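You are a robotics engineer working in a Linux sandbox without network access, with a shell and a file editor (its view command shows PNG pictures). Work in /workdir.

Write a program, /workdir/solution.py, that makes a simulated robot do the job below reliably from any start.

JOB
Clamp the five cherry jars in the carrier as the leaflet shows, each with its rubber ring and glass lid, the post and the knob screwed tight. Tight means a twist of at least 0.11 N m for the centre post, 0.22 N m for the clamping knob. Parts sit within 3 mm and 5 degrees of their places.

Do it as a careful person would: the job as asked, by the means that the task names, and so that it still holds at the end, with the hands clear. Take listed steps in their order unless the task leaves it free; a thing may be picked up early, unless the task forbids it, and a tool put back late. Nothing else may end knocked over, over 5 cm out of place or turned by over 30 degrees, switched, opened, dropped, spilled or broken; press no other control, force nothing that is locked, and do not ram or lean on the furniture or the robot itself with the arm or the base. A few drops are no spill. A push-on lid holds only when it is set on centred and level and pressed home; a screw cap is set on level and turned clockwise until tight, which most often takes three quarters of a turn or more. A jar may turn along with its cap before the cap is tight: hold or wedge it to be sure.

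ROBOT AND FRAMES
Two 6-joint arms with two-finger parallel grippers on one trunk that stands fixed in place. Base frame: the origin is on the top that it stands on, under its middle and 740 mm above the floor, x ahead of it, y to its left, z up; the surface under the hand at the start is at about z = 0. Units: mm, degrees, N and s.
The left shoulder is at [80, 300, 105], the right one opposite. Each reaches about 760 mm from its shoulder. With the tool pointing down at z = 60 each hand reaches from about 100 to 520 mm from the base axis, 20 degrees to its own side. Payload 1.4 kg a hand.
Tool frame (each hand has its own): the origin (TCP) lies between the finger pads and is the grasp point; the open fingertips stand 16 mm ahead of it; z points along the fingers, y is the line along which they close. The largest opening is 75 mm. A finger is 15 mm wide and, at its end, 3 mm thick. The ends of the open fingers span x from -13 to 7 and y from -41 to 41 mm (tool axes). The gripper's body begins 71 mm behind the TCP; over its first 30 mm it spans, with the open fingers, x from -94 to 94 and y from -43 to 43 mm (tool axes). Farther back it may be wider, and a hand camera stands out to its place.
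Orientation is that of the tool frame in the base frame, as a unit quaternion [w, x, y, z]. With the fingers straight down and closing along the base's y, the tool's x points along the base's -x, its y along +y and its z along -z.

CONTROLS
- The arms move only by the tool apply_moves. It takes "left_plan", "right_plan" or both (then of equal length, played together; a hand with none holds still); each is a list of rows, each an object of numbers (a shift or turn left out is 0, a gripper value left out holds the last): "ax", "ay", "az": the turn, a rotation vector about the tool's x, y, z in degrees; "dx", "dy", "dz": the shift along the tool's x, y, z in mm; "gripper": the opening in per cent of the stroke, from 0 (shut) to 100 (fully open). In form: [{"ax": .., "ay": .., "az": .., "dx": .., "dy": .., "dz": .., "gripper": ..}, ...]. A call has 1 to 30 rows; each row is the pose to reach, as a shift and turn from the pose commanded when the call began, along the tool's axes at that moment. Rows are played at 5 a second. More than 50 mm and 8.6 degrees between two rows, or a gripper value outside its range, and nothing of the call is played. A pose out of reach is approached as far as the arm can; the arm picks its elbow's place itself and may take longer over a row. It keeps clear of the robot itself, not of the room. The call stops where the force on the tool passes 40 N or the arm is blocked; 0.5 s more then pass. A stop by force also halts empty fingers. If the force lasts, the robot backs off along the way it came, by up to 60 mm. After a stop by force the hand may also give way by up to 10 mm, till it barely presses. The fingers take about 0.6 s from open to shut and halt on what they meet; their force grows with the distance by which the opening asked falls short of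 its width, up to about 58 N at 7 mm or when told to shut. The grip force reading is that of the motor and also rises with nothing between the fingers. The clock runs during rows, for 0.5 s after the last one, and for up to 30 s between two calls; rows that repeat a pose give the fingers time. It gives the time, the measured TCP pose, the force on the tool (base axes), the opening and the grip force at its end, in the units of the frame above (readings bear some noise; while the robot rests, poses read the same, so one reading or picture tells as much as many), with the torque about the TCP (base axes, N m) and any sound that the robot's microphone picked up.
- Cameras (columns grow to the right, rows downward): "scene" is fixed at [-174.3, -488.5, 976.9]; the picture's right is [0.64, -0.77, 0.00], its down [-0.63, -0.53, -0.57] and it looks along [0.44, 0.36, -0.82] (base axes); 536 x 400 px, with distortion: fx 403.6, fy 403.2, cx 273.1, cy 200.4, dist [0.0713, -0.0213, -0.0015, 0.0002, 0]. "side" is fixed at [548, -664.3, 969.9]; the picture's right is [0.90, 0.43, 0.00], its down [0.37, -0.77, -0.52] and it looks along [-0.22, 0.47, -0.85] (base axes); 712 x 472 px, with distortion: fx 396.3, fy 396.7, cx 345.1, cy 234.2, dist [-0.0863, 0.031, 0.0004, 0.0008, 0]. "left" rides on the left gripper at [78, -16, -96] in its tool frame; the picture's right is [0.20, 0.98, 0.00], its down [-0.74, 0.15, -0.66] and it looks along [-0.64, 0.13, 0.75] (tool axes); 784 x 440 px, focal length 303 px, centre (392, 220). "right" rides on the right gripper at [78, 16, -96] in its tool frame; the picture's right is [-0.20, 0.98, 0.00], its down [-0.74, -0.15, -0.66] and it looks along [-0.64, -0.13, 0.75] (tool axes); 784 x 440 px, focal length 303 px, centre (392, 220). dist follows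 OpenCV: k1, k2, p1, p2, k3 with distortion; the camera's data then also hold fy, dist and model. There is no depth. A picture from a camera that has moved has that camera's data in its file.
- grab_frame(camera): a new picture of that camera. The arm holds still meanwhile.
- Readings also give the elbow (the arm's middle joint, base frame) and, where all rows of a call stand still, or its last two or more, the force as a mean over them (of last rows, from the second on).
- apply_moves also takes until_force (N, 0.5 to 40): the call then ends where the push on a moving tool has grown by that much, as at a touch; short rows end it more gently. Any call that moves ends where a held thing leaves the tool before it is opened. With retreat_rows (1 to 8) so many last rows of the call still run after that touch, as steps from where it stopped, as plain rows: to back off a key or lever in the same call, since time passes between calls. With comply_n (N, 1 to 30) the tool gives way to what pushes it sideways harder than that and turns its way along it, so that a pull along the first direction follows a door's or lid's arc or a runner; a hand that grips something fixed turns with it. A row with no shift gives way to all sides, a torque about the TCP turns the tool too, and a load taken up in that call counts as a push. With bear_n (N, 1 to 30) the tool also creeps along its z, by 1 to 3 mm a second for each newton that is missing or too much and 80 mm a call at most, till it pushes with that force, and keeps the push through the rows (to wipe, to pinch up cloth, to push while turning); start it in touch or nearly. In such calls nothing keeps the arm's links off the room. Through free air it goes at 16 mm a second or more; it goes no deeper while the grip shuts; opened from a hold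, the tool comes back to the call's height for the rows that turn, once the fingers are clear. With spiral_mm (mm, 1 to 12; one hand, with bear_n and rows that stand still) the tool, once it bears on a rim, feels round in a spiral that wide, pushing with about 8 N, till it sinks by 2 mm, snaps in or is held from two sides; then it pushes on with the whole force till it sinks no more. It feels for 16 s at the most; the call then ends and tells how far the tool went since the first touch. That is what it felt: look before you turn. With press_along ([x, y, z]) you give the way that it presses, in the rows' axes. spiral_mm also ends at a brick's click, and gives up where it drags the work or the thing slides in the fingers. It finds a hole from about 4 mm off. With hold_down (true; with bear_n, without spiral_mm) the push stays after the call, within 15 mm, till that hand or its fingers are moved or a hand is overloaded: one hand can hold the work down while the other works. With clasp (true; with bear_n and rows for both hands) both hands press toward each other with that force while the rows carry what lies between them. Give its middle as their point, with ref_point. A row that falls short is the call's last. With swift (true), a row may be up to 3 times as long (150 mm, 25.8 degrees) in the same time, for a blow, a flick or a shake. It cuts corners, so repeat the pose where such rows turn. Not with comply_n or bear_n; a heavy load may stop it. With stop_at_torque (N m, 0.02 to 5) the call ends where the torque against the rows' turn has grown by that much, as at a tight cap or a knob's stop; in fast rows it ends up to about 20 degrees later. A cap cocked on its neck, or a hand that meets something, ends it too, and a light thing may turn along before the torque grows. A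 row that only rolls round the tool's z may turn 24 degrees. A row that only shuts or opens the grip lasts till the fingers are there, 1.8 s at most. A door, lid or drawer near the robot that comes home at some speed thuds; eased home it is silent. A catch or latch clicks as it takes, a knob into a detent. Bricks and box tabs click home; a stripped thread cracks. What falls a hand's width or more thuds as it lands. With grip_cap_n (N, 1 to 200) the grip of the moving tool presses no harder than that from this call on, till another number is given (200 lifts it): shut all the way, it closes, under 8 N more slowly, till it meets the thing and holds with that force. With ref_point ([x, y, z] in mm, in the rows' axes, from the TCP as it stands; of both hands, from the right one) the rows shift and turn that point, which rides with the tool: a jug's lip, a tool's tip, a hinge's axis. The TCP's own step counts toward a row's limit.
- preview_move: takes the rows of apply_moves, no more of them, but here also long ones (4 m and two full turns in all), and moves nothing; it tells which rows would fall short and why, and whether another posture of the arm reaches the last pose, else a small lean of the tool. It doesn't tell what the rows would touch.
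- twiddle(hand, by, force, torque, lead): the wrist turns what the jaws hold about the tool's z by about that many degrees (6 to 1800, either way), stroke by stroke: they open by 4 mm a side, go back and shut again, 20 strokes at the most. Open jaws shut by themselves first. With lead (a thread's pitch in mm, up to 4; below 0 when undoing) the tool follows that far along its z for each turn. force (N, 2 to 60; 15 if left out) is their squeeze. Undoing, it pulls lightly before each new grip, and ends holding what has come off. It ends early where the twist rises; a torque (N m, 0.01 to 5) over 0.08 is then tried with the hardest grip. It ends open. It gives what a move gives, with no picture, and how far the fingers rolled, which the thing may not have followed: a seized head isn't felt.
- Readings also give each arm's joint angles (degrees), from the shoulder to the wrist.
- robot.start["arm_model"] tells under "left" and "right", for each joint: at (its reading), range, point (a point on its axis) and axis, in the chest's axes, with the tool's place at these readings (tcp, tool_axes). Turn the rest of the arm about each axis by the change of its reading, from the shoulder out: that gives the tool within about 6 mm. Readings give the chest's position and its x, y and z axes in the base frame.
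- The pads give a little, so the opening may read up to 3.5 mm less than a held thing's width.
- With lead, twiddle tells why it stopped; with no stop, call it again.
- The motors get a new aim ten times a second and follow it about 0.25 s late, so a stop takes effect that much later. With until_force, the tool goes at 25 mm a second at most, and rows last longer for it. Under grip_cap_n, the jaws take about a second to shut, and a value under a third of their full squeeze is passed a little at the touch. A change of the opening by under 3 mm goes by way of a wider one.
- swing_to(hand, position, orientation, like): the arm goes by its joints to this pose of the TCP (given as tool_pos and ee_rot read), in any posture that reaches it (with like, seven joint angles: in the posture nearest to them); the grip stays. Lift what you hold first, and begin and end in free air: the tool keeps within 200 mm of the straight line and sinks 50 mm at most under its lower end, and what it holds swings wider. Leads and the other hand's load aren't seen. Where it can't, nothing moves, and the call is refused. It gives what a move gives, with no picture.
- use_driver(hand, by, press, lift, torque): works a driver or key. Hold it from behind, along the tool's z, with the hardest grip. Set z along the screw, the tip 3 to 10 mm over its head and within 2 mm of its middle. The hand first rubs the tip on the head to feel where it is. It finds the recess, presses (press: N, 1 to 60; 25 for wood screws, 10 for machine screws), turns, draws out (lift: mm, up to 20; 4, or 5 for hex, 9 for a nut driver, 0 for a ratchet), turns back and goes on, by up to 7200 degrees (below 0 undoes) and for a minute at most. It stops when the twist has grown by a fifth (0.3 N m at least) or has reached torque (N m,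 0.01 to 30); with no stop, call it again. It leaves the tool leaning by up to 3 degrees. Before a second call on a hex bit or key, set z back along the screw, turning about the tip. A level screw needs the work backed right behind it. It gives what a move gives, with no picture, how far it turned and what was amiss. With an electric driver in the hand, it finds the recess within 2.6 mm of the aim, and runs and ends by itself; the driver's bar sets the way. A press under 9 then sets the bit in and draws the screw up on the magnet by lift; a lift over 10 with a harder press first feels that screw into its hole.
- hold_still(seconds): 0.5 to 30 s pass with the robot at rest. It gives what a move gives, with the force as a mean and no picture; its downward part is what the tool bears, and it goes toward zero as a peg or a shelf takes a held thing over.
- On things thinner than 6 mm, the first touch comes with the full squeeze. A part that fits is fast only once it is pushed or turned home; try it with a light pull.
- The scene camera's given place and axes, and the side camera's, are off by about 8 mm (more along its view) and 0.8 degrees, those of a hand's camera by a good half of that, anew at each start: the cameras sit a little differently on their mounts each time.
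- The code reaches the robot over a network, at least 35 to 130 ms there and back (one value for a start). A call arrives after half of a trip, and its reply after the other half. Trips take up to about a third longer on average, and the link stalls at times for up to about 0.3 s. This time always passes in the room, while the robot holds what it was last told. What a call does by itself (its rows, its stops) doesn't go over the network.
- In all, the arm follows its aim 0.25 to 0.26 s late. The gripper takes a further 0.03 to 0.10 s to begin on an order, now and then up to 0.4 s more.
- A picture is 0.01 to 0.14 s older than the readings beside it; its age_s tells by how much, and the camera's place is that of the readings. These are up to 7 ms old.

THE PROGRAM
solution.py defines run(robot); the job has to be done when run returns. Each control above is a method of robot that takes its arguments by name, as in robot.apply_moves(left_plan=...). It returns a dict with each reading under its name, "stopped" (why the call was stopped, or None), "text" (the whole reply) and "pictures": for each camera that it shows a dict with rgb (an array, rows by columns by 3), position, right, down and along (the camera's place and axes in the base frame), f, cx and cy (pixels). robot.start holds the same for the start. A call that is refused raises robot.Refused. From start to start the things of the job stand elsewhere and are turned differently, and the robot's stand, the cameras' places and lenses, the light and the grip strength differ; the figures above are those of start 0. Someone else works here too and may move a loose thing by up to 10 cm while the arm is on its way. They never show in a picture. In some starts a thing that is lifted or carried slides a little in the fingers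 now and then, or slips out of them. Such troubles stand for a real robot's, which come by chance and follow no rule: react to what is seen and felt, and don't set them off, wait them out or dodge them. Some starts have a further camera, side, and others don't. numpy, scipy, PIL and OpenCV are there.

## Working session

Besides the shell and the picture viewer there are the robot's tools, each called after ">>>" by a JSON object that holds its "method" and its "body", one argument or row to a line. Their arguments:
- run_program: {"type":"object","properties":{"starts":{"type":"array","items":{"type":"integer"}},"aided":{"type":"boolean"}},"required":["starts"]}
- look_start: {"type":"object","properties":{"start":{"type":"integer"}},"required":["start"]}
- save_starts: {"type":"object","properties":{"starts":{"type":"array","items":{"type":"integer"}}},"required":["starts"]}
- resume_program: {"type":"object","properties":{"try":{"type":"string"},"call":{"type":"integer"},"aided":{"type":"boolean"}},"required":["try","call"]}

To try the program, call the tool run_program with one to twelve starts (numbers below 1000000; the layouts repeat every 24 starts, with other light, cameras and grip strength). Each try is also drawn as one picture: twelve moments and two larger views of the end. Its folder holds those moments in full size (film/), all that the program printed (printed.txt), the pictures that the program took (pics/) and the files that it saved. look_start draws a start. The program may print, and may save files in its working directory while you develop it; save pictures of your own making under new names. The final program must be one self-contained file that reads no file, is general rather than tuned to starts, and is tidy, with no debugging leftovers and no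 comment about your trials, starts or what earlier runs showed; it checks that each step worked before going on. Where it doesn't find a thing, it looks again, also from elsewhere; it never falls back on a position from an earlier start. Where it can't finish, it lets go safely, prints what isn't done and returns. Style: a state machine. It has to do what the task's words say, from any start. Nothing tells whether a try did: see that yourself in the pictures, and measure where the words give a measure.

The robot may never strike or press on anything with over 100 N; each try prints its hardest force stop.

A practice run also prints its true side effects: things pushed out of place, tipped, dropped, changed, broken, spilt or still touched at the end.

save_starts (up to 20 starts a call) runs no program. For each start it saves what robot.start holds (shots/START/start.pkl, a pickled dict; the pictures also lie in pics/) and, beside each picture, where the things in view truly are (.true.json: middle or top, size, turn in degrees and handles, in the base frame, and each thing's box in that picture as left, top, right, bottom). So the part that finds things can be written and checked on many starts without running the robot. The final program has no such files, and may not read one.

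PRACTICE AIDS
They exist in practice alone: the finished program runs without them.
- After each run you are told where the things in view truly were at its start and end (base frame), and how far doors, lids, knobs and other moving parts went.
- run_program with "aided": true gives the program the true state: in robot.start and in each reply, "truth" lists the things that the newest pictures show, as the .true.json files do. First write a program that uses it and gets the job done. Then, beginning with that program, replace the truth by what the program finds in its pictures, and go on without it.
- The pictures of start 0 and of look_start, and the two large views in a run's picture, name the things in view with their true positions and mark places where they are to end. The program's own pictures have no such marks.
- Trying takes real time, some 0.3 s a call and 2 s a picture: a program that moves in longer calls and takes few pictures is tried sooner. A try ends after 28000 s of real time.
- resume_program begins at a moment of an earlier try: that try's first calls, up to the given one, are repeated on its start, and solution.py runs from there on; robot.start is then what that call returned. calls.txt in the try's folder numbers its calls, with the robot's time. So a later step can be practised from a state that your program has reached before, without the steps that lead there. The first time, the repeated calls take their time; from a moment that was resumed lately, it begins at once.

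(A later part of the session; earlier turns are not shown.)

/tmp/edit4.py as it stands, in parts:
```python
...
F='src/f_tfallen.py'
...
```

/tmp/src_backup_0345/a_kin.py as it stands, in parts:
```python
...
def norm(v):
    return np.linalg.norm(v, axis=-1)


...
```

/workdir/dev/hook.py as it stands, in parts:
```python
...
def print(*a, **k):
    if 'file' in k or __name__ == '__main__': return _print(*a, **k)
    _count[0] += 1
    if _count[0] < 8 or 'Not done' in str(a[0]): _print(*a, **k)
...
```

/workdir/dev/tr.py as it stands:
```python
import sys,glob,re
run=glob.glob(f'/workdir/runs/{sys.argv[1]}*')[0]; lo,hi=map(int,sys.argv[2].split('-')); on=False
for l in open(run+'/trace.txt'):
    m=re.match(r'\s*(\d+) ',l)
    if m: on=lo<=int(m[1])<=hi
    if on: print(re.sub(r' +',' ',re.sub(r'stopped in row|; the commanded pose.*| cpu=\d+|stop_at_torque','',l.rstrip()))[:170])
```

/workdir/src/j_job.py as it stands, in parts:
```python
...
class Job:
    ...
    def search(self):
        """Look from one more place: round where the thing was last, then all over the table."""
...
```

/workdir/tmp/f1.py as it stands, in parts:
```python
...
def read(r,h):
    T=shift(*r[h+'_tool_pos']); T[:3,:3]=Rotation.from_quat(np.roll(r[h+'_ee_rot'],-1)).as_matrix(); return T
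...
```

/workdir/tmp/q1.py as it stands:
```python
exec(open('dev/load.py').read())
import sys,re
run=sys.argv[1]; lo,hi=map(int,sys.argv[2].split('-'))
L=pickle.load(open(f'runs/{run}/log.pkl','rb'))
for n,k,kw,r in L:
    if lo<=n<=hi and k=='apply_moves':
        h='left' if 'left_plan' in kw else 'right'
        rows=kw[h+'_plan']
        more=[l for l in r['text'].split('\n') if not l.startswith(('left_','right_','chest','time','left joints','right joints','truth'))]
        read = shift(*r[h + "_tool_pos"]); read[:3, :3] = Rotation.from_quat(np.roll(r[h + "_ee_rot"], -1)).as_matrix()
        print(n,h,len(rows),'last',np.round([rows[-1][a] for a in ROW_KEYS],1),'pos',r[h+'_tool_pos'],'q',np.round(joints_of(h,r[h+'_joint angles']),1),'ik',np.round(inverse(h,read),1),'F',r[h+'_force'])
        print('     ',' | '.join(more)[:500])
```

View /workdir/tmp/a.png

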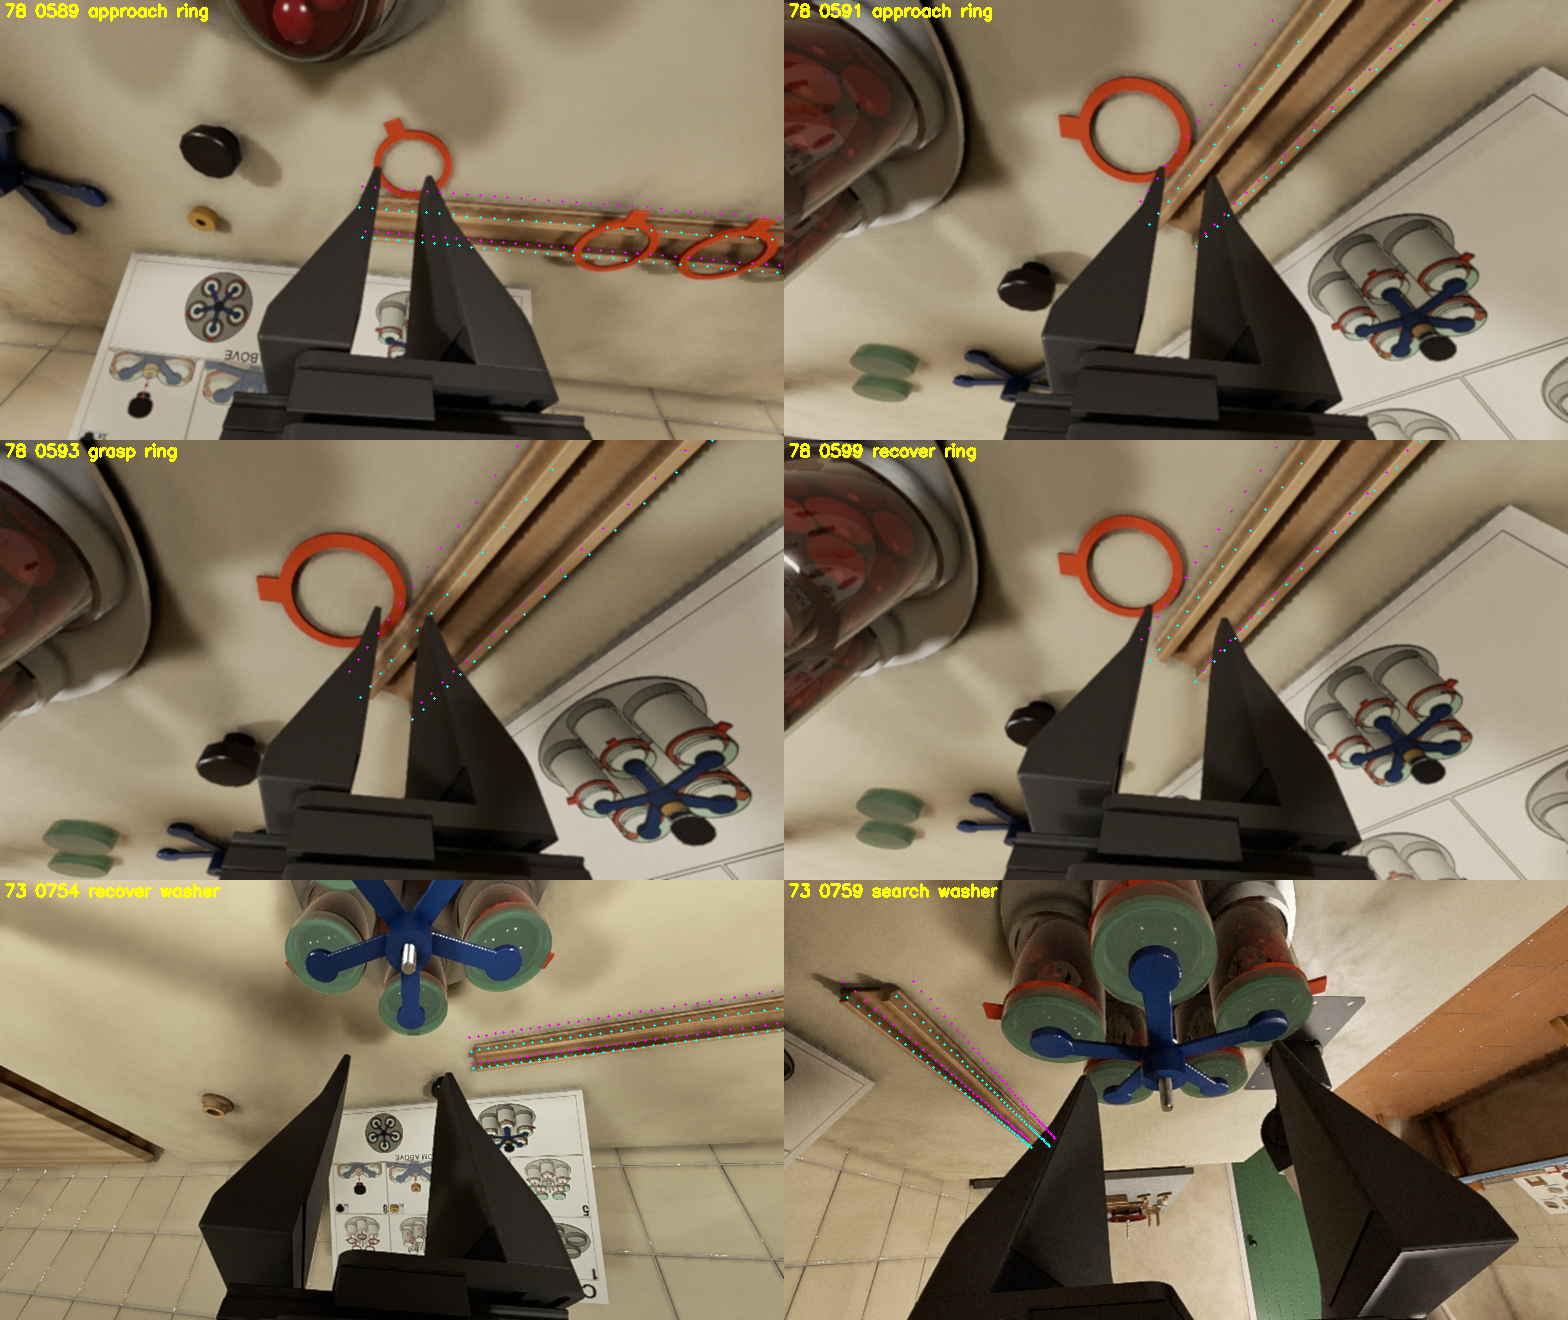

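```bash
cd /workdir && cat > tmp/s6.py <<'EOF'
import re,glob,numpy as np
G=[];S=[]
for f in sorted(glob.glob('runs/02[0-6]*/trace.txt')):
    L=open(f).read().split('\n'); st=None; F0=0
    for i,l in enumerate(L):
        m=re.match(r'(\d+) ([A-Z]+) (\w*)',l)
        if m: st=m[2]; kind=m[3]; k=0; b=F0; continue
        m=re.match(r' +(\d+) (\d+)r (hand|rel)\[([^\]]*)\].*F\[([^\]]*)\]',l)
        if not m: continue
        v=np.array(m[4].split(),float); F=np.array(m[5].split(),float); F0=F[2]
        if st=='GRASP' and m[3]=='hand' and k<2 and 'LOOK' in L[i+1]:
            over={'post':25,'jar':48,'ring':25,'lid':28,'star':32,'washer':28,'knob':30}[kind]
            e=abs(np.linalg.norm(v[:3])-over/2.5) if k==0 else np.linalg.norm(v[:3])
            G.append((e+(F[2]-b)/2,f[5:16],m[1],kind,k,round(e,1),F[2]-b)); k+=1
        if st=='SEAT' and kind in('post','knob') and 'LOOK' in L[i+1] and v[2]<10.5+(kind=='knob')*1.5:
            m2=re.search(r'rel\[([^\]]*)\] tilt ([\d.]+)',L[i+1]); w=np.array(m2[1].split(),float)
            nxt=L[i+2]
            out=next((x for x in L[i:i+14] if x.startswith('OFFSET')),'') if 'RELEASE' in nxt else 'retry'
            if abs(w[2])>3: S.append((kind,w[2],round(np.hypot(*w[:2]),1),F[2],f[5:16],m[1],out[:34]))
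G.sort(reverse=True); print(len(G)); [print(g) for g in G[:22]]
for s in sorted(S): print(*s)
EOF
python tmp/s6.py
```

```text
1407
(np.float64(102.94585955734209), '020_start32', '618', 'lid', 1, np.float64(102.9), np.float64(0.0))
(np.float64(97.13387668573719), '020_start32', '632', 'lid', 1, np.float64(97.1), np.float64(0.0))
(np.float64(96.47719937892062), '020_start32', '814', 'lid', 1, np.float64(96.5), np.float64(0.0))
(np.float64(96.37648303937728), '020_start32', '884', 'lid', 1, np.float64(95.9), np.float64(1.0))
(np.float64(96.24775322052977), '020_start32', '842', 'lid', 1, np.float64(96.2), np.float64(0.0))
(np.float64(96.06070997030993), '020_start32', '716', 'lid', 1, np.float64(96.1), np.float64(0.0))
(np.float64(95.93357076644234), '020_start32', '828', 'lid', 1, np.float64(95.9), np.float64(0.0))
(np.float64(95.90172052679765), '020_start32', '674', 'lid', 1, np.float64(95.9), np.float64(0.0))
(np.float64(95.87648303937728), '020_start32', '786', 'lid', 1, np.float64(95.9), np.float64(0.0))
(np.float64(95.83737592440434), '020_start32', '870', 'lid', 1, np.float64(96.3), np.float64(-1.0))
(np.float64(95.81687287282536), '020_start32', '800', 'lid', 1, np.float64(96.3), np.float64(-1.0))
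(np.float64(95.68704196493901), '020_start32', '660', 'lid', 1, np.float64(95.7), np.float64(0.0))
(np.float64(95.68333188178597), '020_start32', '744', 'lid', 1, np.float64(95.7), np.float64(0.0))
(np.float64(95.65369830801107), '020_start32', '772', 'lid', 1, np.float64(95.7), np.float64(0.0))
(np.float64(95.4556147393158), '020_start32', '702', 'lid', 1, np.float64(96.0), np.float64(-1.0))
(np.float64(95.39681955101534), '020_start32', '730', 'lid', 1, np.float64(95.9), np.float64(-1.0))
(np.float64(95.17915133402887), '020_start32', '688', 'lid', 1, np.float64(95.7), np.float64(-1.0))
(np.float64(95.11469552323011), '020_start32', '856', 'lid', 1, np.float64(95.6), np.float64(-1.0))
(np.float64(95.04710879979572), '020_start32', '758', 'lid', 1, np.float64(95.5), np.float64(-1.0))
(np.float64(95.02609020469384), '020_start32', '898', 'lid', 1, np.float64(96.0), np.float64(-2.0))
(np.float64(94.44621522092953), '020_start32', '646', 'lid', 1, np.float64(95.4), np.float64(-2.0))
(np.float64(92.32159967696094), '020_start32', '616', 'lid', 0, np.float64(91.8), np.float64(1.0))
knob 4.5 1.0 1.0 026_start87 735 OFFSET True [0.4 1.5 2.1 0.0] 
knob 5.1 4.4 28.0 026_start78 1096 retry
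knob 6.8 0.8 8.0 026_start78 1203 OFFSET False [0.0 5.6 0.0 0.0] 
knob 7.6 2.6 10.0 020_start29 1197 retry
knob 7.7 1.7 9.0 025_start60 634 OFFSET True [0.9 8.0 2.6 0.0] 
knob 7.7 2.1 8.0 020_start28 971 retry
knob 7.8 0.3 2.0 026_start79 749 OFFSET False [0.0 6.5 0.0 0.0] 
knob 7.8 2.2 6.0 020_start28 942 retry
knob 7.9 0.8 10.0 026_start75 950 OFFSET True [0.1 8.1 0.1 0.0] 
knob 7.9 1.3 7.0 020_start29 999 retry
knob 7.9 1.5 7.0 020_start29 981 retry
knob 7.9 1.8 9.0 020_start28 901 retry
knob 8.0 1.1 9.0 020_start29 993 retry
knob 8.0 1.1 12.0 020_start29 987 retry
knob 8.0 1.2 8.0 020_start29 1005 retry
knob 8.0 1.3 8.0 024_start28 701 OFFSET True [0.0 8.5 0.0 0.0] 
knob 8.1 0.8 1.0 025_start69 670 OFFSET True [0.0 8.6 0.1 0.0] 
knob 8.1 0.9 5.0 020_start28 1038 retry
knob 8.1 1.0 11.0 020_start29 816 retry
knob 8.1 1.2 8.0 020_start28 752 retry
knob 8.1 1.2 8.0 020_start28 802 retry
knob 8.1 1.2 8.0 020_start29 1011 retry
knob 8.1 1.2 11.0 020_start29 828 retry
knob 8.1 1.5 6.0 020_start28 796 retry
knob 8.1 1.8 7.0 020_start28 912 retry
knob 8.2 0.4 7.0 020_start29 787 retry
knob 8.2 1.1 2.0 020_start28 1050 retry
knob 8.2 1.1 8.0 020_start29 800 retry
knob 8.2 1.1 13.0 020_start29 1107 retry
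knob 8.2 1.2 8.0 020_start29 907 retry
knob 8.2 1.3 4.0 020_start29 1048 retry
knob 8.2 1.3 6.0 020_start28 839 retry
knob 8.2 1.6 7.0 020_start29 1173 retry
knob 8.2 1.8 7.0 020_start29 1155 retry
knob 8.3 0.5 5.0 020_start28 746 retry
knob 8.3 0.5 7.0 020_start29 929 retry
knob 8.3 0.6 7.0 025_start65 668 OFFSET True [0.0 8.3 0.0 0.0] 
knob 8.3 0.7 11.0 020_start28 1062 retry
knob 8.3 0.8 10.0 020_start28 855 retry
knob 8.3 0.9 5.0 020_start29 766 retry
knob 8.3 1.0 7.0 020_start28 814 retry
knob 8.3 1.1 8.0 020_start28 808 retry
knob 8.3 1.3 9.0 020_start29 1090 retry
knob 8.4 0.3 10.0 025_start67 688 OFFSET True [0.0 7.9 0.1 0.0] 
knob 8.4 0.4 9.0 020_start28 707 retry
knob 8.4 0.4 12.0 020_start29 777 retry
knob 8.4 0.6 7.0 020_start28 736 retry
knob 8.4 0.6 7.0 020_start29 872 retry
knob 8.4 0.7 9.0 020_start29 883 retry
knob 8.4 0.7 10.0 020_start29 811 retry
knob 8.4 0.8 7.0 020_start28 1056 retry
knob 8.4 0.8 8.0 020_start28 1068 retry
knob 8.4 0.9 6.0 020_start28 820 retry
knob 8.4 0.9 10.0 020_start29 894 retry
knob 8.4 1.0 2.0 020_start29 1113 retry
knob 8.4 1.0 9.0 020_start28 731 retry
knob 8.4 1.1 8.0 020_start28 924 retry
knob 8.4 1.1 9.0 020_start28 845 retry
knob 8.4 1.7 3.0 020_start29 1167 retry
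knob 8.5 0.4 7.0 020_start28 713 retry
knob 8.5 0.4 9.0 020_start28 718 retry
knob 8.5 0.4 12.0 020_start29 782 retry
knob 8.5 0.6 5.0 020_start28 1032 retry
knob 8.5 0.6 9.0 020_start29 888 retry
knob 8.5 0.6 10.0 020_start28 1026 retry
knob 8.5 0.6 11.0 020_start28 697 retry
knob 8.5 0.6 12.0 020_start28 1020 retry
knob 8.5 0.7 7.0 020_start28 1015 retry
knob 8.5 0.8 7.0 020_start28 1009 retry
knob 8.5 0.8 10.0 020_start29 1077 retry
knob 8.5 0.9 9.0 020_start29 878 retry
knob 8.5 1.0 7.0 020_start28 850 retry
knob 8.5 1.0 10.0 020_start29 924 retry
knob 8.5 1.1 10.0 020_start29 866 retry
knob 8.5 1.3 6.0 020_start28 918 retry
knob 8.6 0.1 9.0 020_start29 716 retry
knob 8.6 0.1 11.0 020_start29 1213 retry
knob 8.6 0.1 12.0 020_start29 682 retry
knob 8.6 0.3 11.0 020_start29 660 retry
knob 8.6 0.3 12.0 020_start29 722 retry
knob 8.6 0.4 6.0 020_start29 700 retry
knob 8.6 0.4 12.0 020_start29 710 retry
knob 8.6 0.5 6.0 025_start59 715 OFFSET True [0.0 8.4 0.1 0.0] 
knob 8.6 0.5 10.0 020_start29 695 retry
knob 8.6 0.5 12.0 020_start29 1225 retry
knob 8.6 0.6 9.0 020_start29 1066 retry
knob 8.6 0.8 5.0 020_start28 866 retry
knob 8.6 0.8 5.0 020_start29 760 retry
knob 8.6 1.0 7.0 020_start28 906 retry
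knob 8.6 1.0 9.0 020_start28 1157 retry
knob 8.6 1.4 9.0 020_start28 826 retry
knob 8.7 0.1 8.0 025_start70 629 OFFSET True [0.0 8.4 0.0 0.0] 
knob 8.7 0.1 11.0 020_start29 705 retry
knob 8.7 0.2 9.0 020_start28 702 retry
knob 8.7 0.2 11.0 020_start29 677 retry
knob 8.7 0.4 4.0 020_start28 1139 retry
knob 8.7 0.4 9.0 020_start29 1208 retry
knob 8.7 0.7 10.0 020_start29 1072 retry
knob 8.7 0.8 10.0 020_start28 1167 retry
knob 8.7 0.9 6.0 020_start28 1162 retry
knob 8.7 0.9 10.0 020_start29 1118 retry
knob 8.7 1.3 9.0 020_start29 1219 retry
knob 8.7 1.4 4.0 020_start28 960 retry
knob 8.7 1.6 5.0 020_start28 954 retry
knob 8.7 1.9 7.0 020_start29 1202 retry
knob 8.8 0.3 10.0 020_start29 771 retry
knob 8.8 0.4 5.0 020_start28 1133 retry
knob 8.8 0.4 9.0 020_start28 1243 retry
knob 8.8 0.4 10.0 020_start28 1128 retry
knob 8.8 0.4 11.0 020_start28 1232 retry
knob 8.8 0.4 11.0 020_start29 671 retry
knob 8.8 0.5 7.0 020_start28 1185 retry
knob 8.8 0.6 7.0 020_start28 1173 retry
knob 8.8 0.8 7.0 020_start29 1101 retry
knob 8.8 0.8 8.0 020_start28 1221 retry
knob 8.8 0.9 10.0 020_start29 1060 retry
knob 8.8 2.0 8.0 020_start29 1184 retry
knob 8.9 0.2 6.0 020_start28 691 retry
knob 8.9 0.4 8.0 020_start28 1238 retry
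knob 8.9 0.4 8.0 020_start28 948 retry
knob 8.9 0.4 9.0 020_start29 654 retry
knob 8.9 0.5 -0.0 020_start28 699 retry
knob 8.9 0.5 8.0 020_start28 1122 retry
knob 8.9 0.5 9.0 020_start29 918 retry
knob 8.9 1.3 10.0 020_start28 966 retry
knob 8.9 1.4 6.0 024_start28 691 retry
knob 9.0 0.2 11.0 020_start29 1178 retry
knob 9.0 0.4 11.0 020_start29 666 retry
knob 9.0 0.5 7.0 020_start28 1226 retry
knob 9.0 0.8 -1.0 020_start28 743 retry
knob 9.0 0.8 9.0 020_start28 1179 retry
knob 9.0 1.5 9.0 024_start28 696 retry
knob 9.1 0.6 7.0 020_start28 1117 retry
knob 9.2 1.0 12.0 020_start28 861 retry
knob 9.2 1.1 10.0 020_start28 929 retry
knob 9.2 1.6 10.0 020_start29 822 retry
knob 9.3 1.0 -2.0 020_start28 1169 retry
knob 9.3 1.1 13.0 020_start29 806 retry
knob 9.3 1.2 14.0 020_start29 935 retry
knob 9.3 1.3 12.0 020_start29 1054 retry
knob 9.3 1.9 12.0 020_start29 1161 retry
knob 9.3 2.1 -3.0 020_start29 1199 retry
knob 9.3 2.9 10.0 020_start28 758 retry
knob 9.4 0.8 -3.0 020_start29 1092 retry
knob 9.4 1.1 13.0 020_start29 1095 retry
knob 9.4 1.2 9.0 020_start28 1073 retry
knob 9.4 1.3 6.0 020_start28 1079 retry
knob 9.4 1.4 8.0 020_start29 913 retry
knob 9.5 0.9 -2.0 020_start29 768 retry
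knob 9.5 0.9 11.0 020_start28 741 retry
knob 9.5 1.2 -3.0 020_start28 754 retry
knob 9.6 0.6 -1.0 020_start29 802 retry
knob 9.6 0.9 -1.0 020_start29 830 retry
knob 9.7 0.5 1.0 020_start28 863 retry
knob 9.7 0.7 -2.0 020_start29 697 retry
knob 9.7 1.5 0.0 020_start29 909 retry
knob 9.7 1.8 -1.0 020_start28 903 retry
knob 9.8 0.9 -1.0 020_start29 989 retry
knob 9.9 1.4 12.0 020_start28 1145 retry
knob 9.9 2.1 -1.0 020_start28 914 retry
knob 10.0 0.8 -2.0 020_start29 937 retry
knob 10.0 2.0 12.0 020_start28 1249 retry
knob 10.1 0.7 -2.0 020_start28 733 retry
knob 10.1 2.4 1.0 020_start29 1227 retry
knob 10.2 0.9 -1.0 020_start28 1022 retry
knob 10.2 1.6 -2.0 020_start29 1109 retry
knob 10.3 0.7 -2.0 020_start28 1181 retry
knob 10.3 1.4 -1.0 020_start29 926 retry
knob 10.4 0.4 -2.0 020_start29 813 retry
knob 10.4 0.7 -2.0 020_start28 709 retry
knob 10.4 1.1 -2.0 020_start28 1159 retry
knob 10.4 1.3 -2.0 020_start29 1062 retry
knob 10.4 4.4 1.0 026_start78 1098 retry
knob 10.5 0.3 -2.0 020_start29 712 retry
knob 10.5 0.6 -1.0 020_start29 1079 retry
knob 10.5 0.8 -1.0 020_start29 896 retry
knob 10.5 0.9 -2.0 020_start28 1064 retry
knob 10.6 0.1 -2.0 020_start29 684 retry
knob 10.6 0.4 -2.0 020_start28 852 retry
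knob 10.6 0.4 13.0 026_start78 1108 retry
knob 10.6 0.6 13.0 026_start78 1124 retry
knob 10.6 0.8 -2.0 020_start29 1050 retry
knob 10.6 1.1 15.0 026_start78 1136 retry
knob 10.7 0.4 0.0 020_start28 1234 retry
knob 10.7 0.4 13.0 026_start78 1119 retry
knob 10.7 0.5 13.0 026_start78 1159 retry
knob 10.7 1.2 -3.0 020_start28 973 retry
knob 10.7 1.3 13.0 026_start78 1154 retry
knob 10.7 1.4 13.0 026_start78 1113 retry
knob 10.8 0.6 11.0 026_start78 1148 retry
knob 10.8 0.8 -1.0 020_start29 1074 retry
knob 10.8 0.8 12.0 026_start78 1165 retry
knob 10.8 1.0 -2.0 020_start28 760 retry
knob 10.8 1.7 12.0 026_start78 1142 retry
knob 10.8 2.1 14.0 026_start78 1102 retry
knob 10.9 0.1 -2.0 020_start28 720 retry
knob 10.9 0.4 -1.0 020_start29 673 retry
knob 10.9 0.7 -2.0 020_start29 707 retry
knob 10.9 0.9 -2.0 020_start29 679 retry
knob 11.0 0.2 -2.0 020_start29 784 retry
knob 11.0 1.4 -2.0 020_start28 1052 retry
knob 11.0 1.4 -1.0 020_start29 1001 retry
knob 11.1 1.7 -2.0 020_start28 1040 retry
knob 11.1 1.9 -2.0 020_start29 1007 retry
knob 11.2 0.5 -3.0 020_start28 1028 retry
knob 11.3 0.2 -0.0 020_start29 983 retry
knob 11.3 0.3 -2.0 020_start29 779 retry
knob 11.4 0.4 -2.0 020_start28 828 retry
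knob 11.4 1.7 -2.0 020_start29 880 retry
knob 11.4 3.9 -1.0 020_start29 995 retry
knob 11.5 0.6 -2.0 020_start28 847 retry
knob 11.6 1.5 -2.0 020_start28 1011 retry
knob 11.9 0.6 -2.0 020_start28 1017 retry
post 4.4 0.7 -2.0 025_start67 66 OFFSET True [0.0 6.6 0.1 0.0] 
post 4.9 0.6 0.0 020_start25 68 OFFSET True [0.0 5.9 0.1 0.0] 
post 5.2 0.4 0.0 025_start65 66 OFFSET True [0.0 5.4 0.1 0.0] 
post 5.3 0.3 3.0 025_start53 66 OFFSET True [0.0 5.4 0.1 0.0] 
post 5.3 0.7 4.0 020_start31 65 OFFSET True [0.0 5.1 0.1 0.0] 
post 5.4 0.7 -3.0 025_start70 67 OFFSET True [0.0 5.3 0.1 0.0] 
post 5.5 0.9 3.0 025_start64 66 OFFSET True [0.0 5.2 0.1 0.0] 
post 5.5 3.4 -2.0 026_start85 67 retry
post 5.6 2.6 3.0 026_start75 120 retry
post 5.7 0.1 3.0 026_start73 129 OFFSET True [0.0 5.8 0.2 0.0] 
post 5.7 0.6 3.0 020_start28 65 OFFSET True [0.0 5.2 0.0 0.0] 
post 5.9 0.1 5.0 026_start74 64 OFFSET True [0.0 5.9 0.1 0.0] 
post 6.0 0.1 6.0 025_start63 89 OFFSET True [0.0 5.7 0.2 0.0] 
post 6.0 0.2 3.0 026_start82 66 OFFSET True [0.0 6.2 0.2 0.0] 
post 6.0 0.5 3.0 025_start59 84 OFFSET True [0.0 5.6 0.1 0.0] 
post 6.1 0.1 5.0 020_start34 64 OFFSET True [0.0 5.4 0.1 0.0] 
post 6.1 0.2 0.0 025_start68 84 OFFSET True [0.0 5.9 0.1 0.0] 
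post 6.1 0.2 5.0 025_start50 63 OFFSET True [0.0 5.7 0.2 0.0] 
post 6.1 0.3 2.0 026_start87 85 OFFSET True [0.0 5.6 0.1 0.0] 
post 6.1 0.4 5.0 026_start78 90 OFFSET True [0.0 6.5 0.1 0.0] 
post 6.2 0.1 1.0 025_start69 65 OFFSET True [0.0 5.2 0.2 0.0] 
post 6.2 1.4 0.0 026_start81 314 OFFSET True [0.0 7.5 0.2 0.0] 
post 6.5 0.4 4.0 020_start32 74 OFFSET True [1.6 7.6 1.4 0.0] 
post 6.5 0.4 6.0 025_start60 66 OFFSET True [0.0 5.3 0.2 0.0] 
post 6.6 0.0 1.0 026_start88 68 OFFSET True [0.0 5.4 0.2 0.0] 
post 6.6 0.4 4.0 026_start85 173 OFFSET True [0.0 5.5 0.2 0.0] 
post 6.6 0.4 5.0 026_start76 63 OFFSET True [0.0 5.3 0.2 0.0] 
post 6.7 2.0 -1.0 026_start75 131 retry
post 6.8 1.9 -1.0 026_start75 142 OFFSET True [0.0 6.4 0.1 0.0] 
post 7.1 1.1 -1.0 020_start29 66 OFFSET True [0.0 5.6 0.2 0.0] 
post 7.1 2.0 -1.0 026_start75 114 retry
post 7.5 1.9 -0.0 026_start73 123 retry
post 7.6 0.7 -2.0 025_start63 79 retry
post 8.2 0.8 11.0 026_start85 78 retry
post 8.2 1.2 12.0 026_start85 73 retry
post 8.2 2.4 6.0 026_start81 308 retry
post 8.3 0.8 12.0 026_start85 84 retry
post 8.3 1.5 13.0 026_start85 96 retry
post 8.3 3.0 13.0 026_start85 90 retry
post 8.4 0.6 10.0 026_start85 110 retry
post 8.4 0.6 11.0 026_start85 126 retry
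post 8.4 0.9 13.0 026_start85 138 retry
post 8.4 1.0 14.0 026_start85 116 retry
post 8.4 2.0 13.0 026_start85 132 retry
post 8.4 2.2 10.0 026_start85 121 retry
post 8.5 0.3 9.0 026_start75 126 retry
post 8.5 1.7 8.0 026_start75 136 retry
post 8.6 4.2 5.0 026_start73 117 retry
post 8.7 1.6 5.0 025_start59 66 retry
post 8.7 1.7 7.0 025_start68 79 retry
post 8.7 2.5 8.0 025_start59 72 retry
post 8.7 2.8 6.0 025_start59 78 retry
post 8.8 1.4 7.0 025_start68 74 retry
post 8.8 3.7 6.0 025_start68 68 retry
post 8.9 3.1 6.0 025_start63 83 retry
post 9.0 2.2 15.0 025_start63 77 retry
post 9.1 3.4 4.0 020_start32 68 retry
post 12.1 1.6 15.0 025_start63 71 retry
```

```bash
cd /workdir && sed -i 's/^G.sort(reverse=True).*/G=[g for g in G if g[1]!="020_start32"]; G.sort(reverse=True); print(len(G)); [print(*[round(x,1) if isinstance(x,float) else x for x in g]) for g in G[:45]]/; s/^for s in sorted(S).*//' tmp/s6.py && python tmp/s6.py
```

```text
1321
57.4 020_start34 598 lid 1 56.9 1.0
57.1 020_start34 715 lid 1 57.1 0.0
56.8 020_start34 676 lid 1 56.8 0.0
56.8 020_start34 689 lid 1 55.8 2.0
56.5 020_start34 780 lid 1 56.5 0.0
56.4 020_start34 767 lid 1 56.9 -1.0
56.4 020_start34 741 lid 1 55.9 1.0
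56.3 020_start34 702 lid 1 56.3 0.0
55.6 020_start34 754 lid 1 55.6 0.0
55.3 020_start34 585 lid 1 55.3 0.0
55.1 020_start34 806 lid 1 55.6 -1.0
55.0 020_start34 637 lid 1 55.0 0.0
54.9 020_start34 650 lid 1 55.9 -2.0
54.2 020_start34 572 lid 1 55.2 -2.0
52.1 020_start25 614 lid 1 52.1 0.0
51.7 020_start25 731 lid 1 51.2 1.0
51.3 020_start25 809 lid 1 51.3 0.0
51.3 020_start25 601 lid 1 51.8 -1.0
51.1 020_start25 627 lid 1 51.1 0.0
51.1 020_start25 783 lid 1 51.1 0.0
51.1 020_start34 663 lid 1 51.1 0.0
51.0 020_start34 728 lid 1 51.0 0.0
50.8 020_start25 653 lid 1 50.3 1.0
50.8 020_start25 640 lid 1 50.3 1.0
50.5 020_start25 744 lid 1 51.0 -1.0
50.4 020_start25 562 lid 1 50.9 -1.0
50.4 020_start34 611 lid 1 49.9 1.0
50.3 020_start34 819 lid 1 50.3 0.0
50.3 020_start25 588 lid 1 50.8 -1.0
50.2 020_start25 757 lid 1 49.7 1.0
50.0 020_start25 575 lid 1 49.5 1.0
49.9 020_start25 835 lid 1 50.4 -1.0
49.8 020_start25 666 lid 1 49.8 0.0
49.7 020_start25 770 lid 1 50.7 -2.0
49.6 020_start34 793 lid 1 50.1 -1.0
49.5 020_start25 705 lid 1 50.0 -1.0
49.3 020_start25 796 lid 1 50.3 -2.0
49.3 020_start25 822 lid 1 49.8 -1.0
49.2 020_start25 692 lid 1 49.2 0.0
48.9 020_start34 624 lid 1 48.9 0.0
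48.8 020_start25 718 lid 1 49.3 -1.0
48.6 020_start25 679 lid 1 48.6 0.0
48.2 020_start34 832 lid 1 48.2 0.0
46.9 020_start34 845 lid 1 47.4 -1.0
46.8 020_start25 549 lid 1 46.8 0.0
```

```bash
cd /workdir && sed -i "s/runs\/02\[0-6\]/runs\/02[56]/" tmp/s6.py && python tmp/s6.py
```

```text
999
27.6 026_start73 919 washer 1 21.6 12.0
24.7 026_start78 594 ring 1 9.7 30.0
22.6 026_start80 832 washer 0 11.1 23.0
18.0 026_start87 332 ring 1 16.0 4.0
13.5 026_start73 825 washer 1 6.5 14.0
13.3 026_start78 592 ring 0 6.3 14.0
13.0 026_start78 605 ring 1 6.5 13.0
11.3 026_start81 204 post 0 4.3 14.0
10.2 026_start73 917 washer 0 5.2 10.0
9.6 026_start80 865 washer 1 4.6 10.0
8.2 025_start65 413 ring 1 4.2 8.0
8.0 026_start75 99 post 1 5.5 5.0
7.8 026_start75 525 ring 1 2.3 11.0
7.3 026_start82 355 ring 1 3.3 8.0
6.6 026_start76 372 ring 1 2.1 9.0
6.3 025_start50 381 ring 1 1.8 9.0
6.0 026_start78 766 ring 1 1.5 9.0
6.0 026_start75 630 ring 1 1.5 9.0
5.9 025_start70 282 ring 1 1.9 8.0
5.9 025_start69 329 ring 1 2.4 7.0
5.7 025_start67 419 ring 1 2.7 6.0
5.6 025_start70 308 ring 1 1.6 8.0
5.6 025_start59 570 lid 0 3.6 4.0
5.5 026_start80 333 ring 1 2.0 7.0
5.4 026_start73 474 ring 1 1.4 8.0
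5.3 026_start79 353 ring 1 3.8 3.0
5.3 026_start78 493 jar 1 3.8 3.0
5.3 025_start59 300 ring 1 1.8 7.0
5.3 026_start88 322 ring 1 1.8 7.0
5.3 026_start87 51 post 1 3.8 3.0
5.2 025_start70 360 ring 1 1.7 7.0
5.0 025_start67 645 washer 1 4.0 2.0
5.0 025_start67 394 ring 1 1.5 7.0
5.0 026_start80 307 ring 1 1.5 7.0
5.0 026_start76 399 ring 1 2.0 6.0
4.9 026_start85 919 washer 0 0.9 8.0
4.9 026_start76 292 ring 1 1.4 7.0
4.9 026_start88 348 ring 1 1.9 6.0
4.9 025_start68 257 jar 0 3.4 3.0
4.9 026_start75 450 ring 1 1.4 7.0
4.8 026_start87 420 ring 1 1.3 7.0
4.8 025_start69 482 lid 0 3.8 2.0
4.8 025_start68 316 jar 0 3.8 2.0
4.8 026_start80 414 ring 1 2.3 5.0
4.7 025_start53 356 ring 1 1.7 6.0
```

```bash
cd /workdir && python dev/tr.py 026_start87 324-348 | cut -c1-200; python tmp/q1.py 026_start87 330-335 | cut -c1-420
```

```text
 324 8r hand[-34.2 -28.6 97.9 -4.0 -8.9 -5.5] F[-2 -3 -2] Tz 0.00 gap 19.0/0
 325 LOOK seen hand[-39.9 -19.2 98.1 -1.7 -9.7 -31.8] crlJwJJlllsskP
325 CHOOSE t=658
325 APPROACH ring right at [511 -34 16] pitch 8 -> [274 -90 75] t=658
 326 3r hand[-29.3 -14.2 89.1 4.2 -4.8 -25.9] F[1 1 1] Tz -0.04 gap 19.0/0
 327 LOOK seen hand[-29.6 -14.2 88.8 4.2 -4.9 -26.1] crlwJJlllskP
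 328 6r hand[15.7 8.8 36.5 1.8 -3.7 0.0] F[-6 -4 -4] Tz 0.00 gap 19.0/0
 329 LOOK seen STRAYED-ring hand[10.5 4.7 29.3 1.8 -3.3 0.2] rwls
329 GRASP ring t=668
 330 5r hand[-4.5 -3.0 10.9 -0.7 1.0 0.5] F[-4 -4 -1] Tz -0.01 gap 19.0/0
 331 LOOK seen STRAYED-ring hand[-0.4 -0.2 17.0 -0.2 0.0 0.4] rlwrJls
 332 5r hand[-14.0 -7.6 -1.3 -2.0 3.3 0.3] F[5 3 -0] Tz 0.06 gap 19.0/0
 333 LOOK seen hand[-15.3 -8.0 -2.2 -2.2 3.5 0.3] rwrJs
 334 4r hand[1.1 -0.1 0.6 -0.1 -0.0 -0.2] F[4 3 2] Tz -0.02 gap 19.0/0
 335 2r hand[1.5 1.2 1.6 0.3 -0.0 -0.2] F[3 2 0] Tz 0.01 gap 0.0/0
TROUBLE the fingers missed the ring
335 RECOVER ring t=678
 336 2r rel[-224.6 93.8 -58.3] tilt 0.1 yaw -39 F[-0 -1 -1] Tz 0.01 gap 10.1/0
 337 8r rel[-224.6 93.8 -58.3] tilt 0.1 yaw -39 F[3 -0 -0] Tz 0.04 gap 10.1/0
 338 LOOK UNSEEN rel[-224.6 93.8 -58.3] tilt 0.1 yaw -39 lwJls
338 CHOOSE t=681
 339 18r rel[-66.2 0.2 -74.5] tilt 0.0 yaw 144 F[1 -2 3] Tz -0.06 gap 10.1/0
339 APPROACH ring left at [522 206 16] pitch 16 -> [274 -90 75] t=692
 340 14r hand[-5.2 74.7 94.3 -0.4 -4.7 16.0] F[-3 -1 -1] Tz 0.02 gap 19.6/0
 341 LOOK seen hand[-6.1 74.0 95.4 -0.3 -4.5 15.7] lrrrr
 342 5r hand[3.9 2.5 38.7 -0.2 -0.2 0.3] F[-5 -0 -0] Tz 0.03 gap 19.6/0
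 343 LOOK seen hand[2.9 0.8 39.1 -0.1 -0.2 0.1] rlrrrr
343 GRASP ring t=698
 344 6r hand[-2.1 0.5 8.4 -0.0 0.3 0.0] F[3 -1 0] Tz -0.02 gap 19.6/0
 345 LOOK seen hand[-2.3 2.0 8.0 0.0 0.2 -0.0] rrrr
 346 4r hand[0.2 0.3 3.7 -0.1 -0.1 -0.1] F[0 -1 1] Tz -0.01 gap 19.6/0
 347 LOOK seen hand[0.4 0.4 4.4 -0.1 -0.2 -0.1] rrrr
 348 3r hand[0.3 -0.5 0.4 0.0 -0.2 -0.2] F[2 1 5] Tz -0.02 gap 19.6/0
330 right 5 last [  6.8 -13.8  18.1   3.6   0.9  -0.3] pos [487.2, -38.6, 54.4] q [28.9 55.4 38.5 80.2  6.9 75.9] ik [28.9 55.4 38.3 80.3  6.9 76. ] F [-4.5, -3.8, -1.3]
      
332 right 5 last [ 2.3 -0.6 16.8 -0.1  0.2  0.4] pos [473.3, -46.4, 34.7] q [28.9 54.  45.5 78.1  6.8 76.1] ik [28.9 53.9 45.7 78.1  6.9 76.1] F [5.2, 3.2, -0.4]
      
334 right 4 last [-5.  16.8 -3.2 -4.1 -0.7  0.8] pos [489.6, -38.7, 39.1] q [28.7 53.8 44.9 74.6  6.7 76.3] ik [28.7 53.9 44.7 74.8  6.7 76.4] F [3.8, 3.3, 1.5]
      
335 right 2 last [ 0.  0.  0. -0.  0.  0.] pos [489.9, -37.4, 40.2] q [28.7 54.  44.4 74.8  6.4 76.3] ik [28.7 54.  44.4 74.8  6.4 76.4] F [3.1, 1.6, 0.1]
      
```

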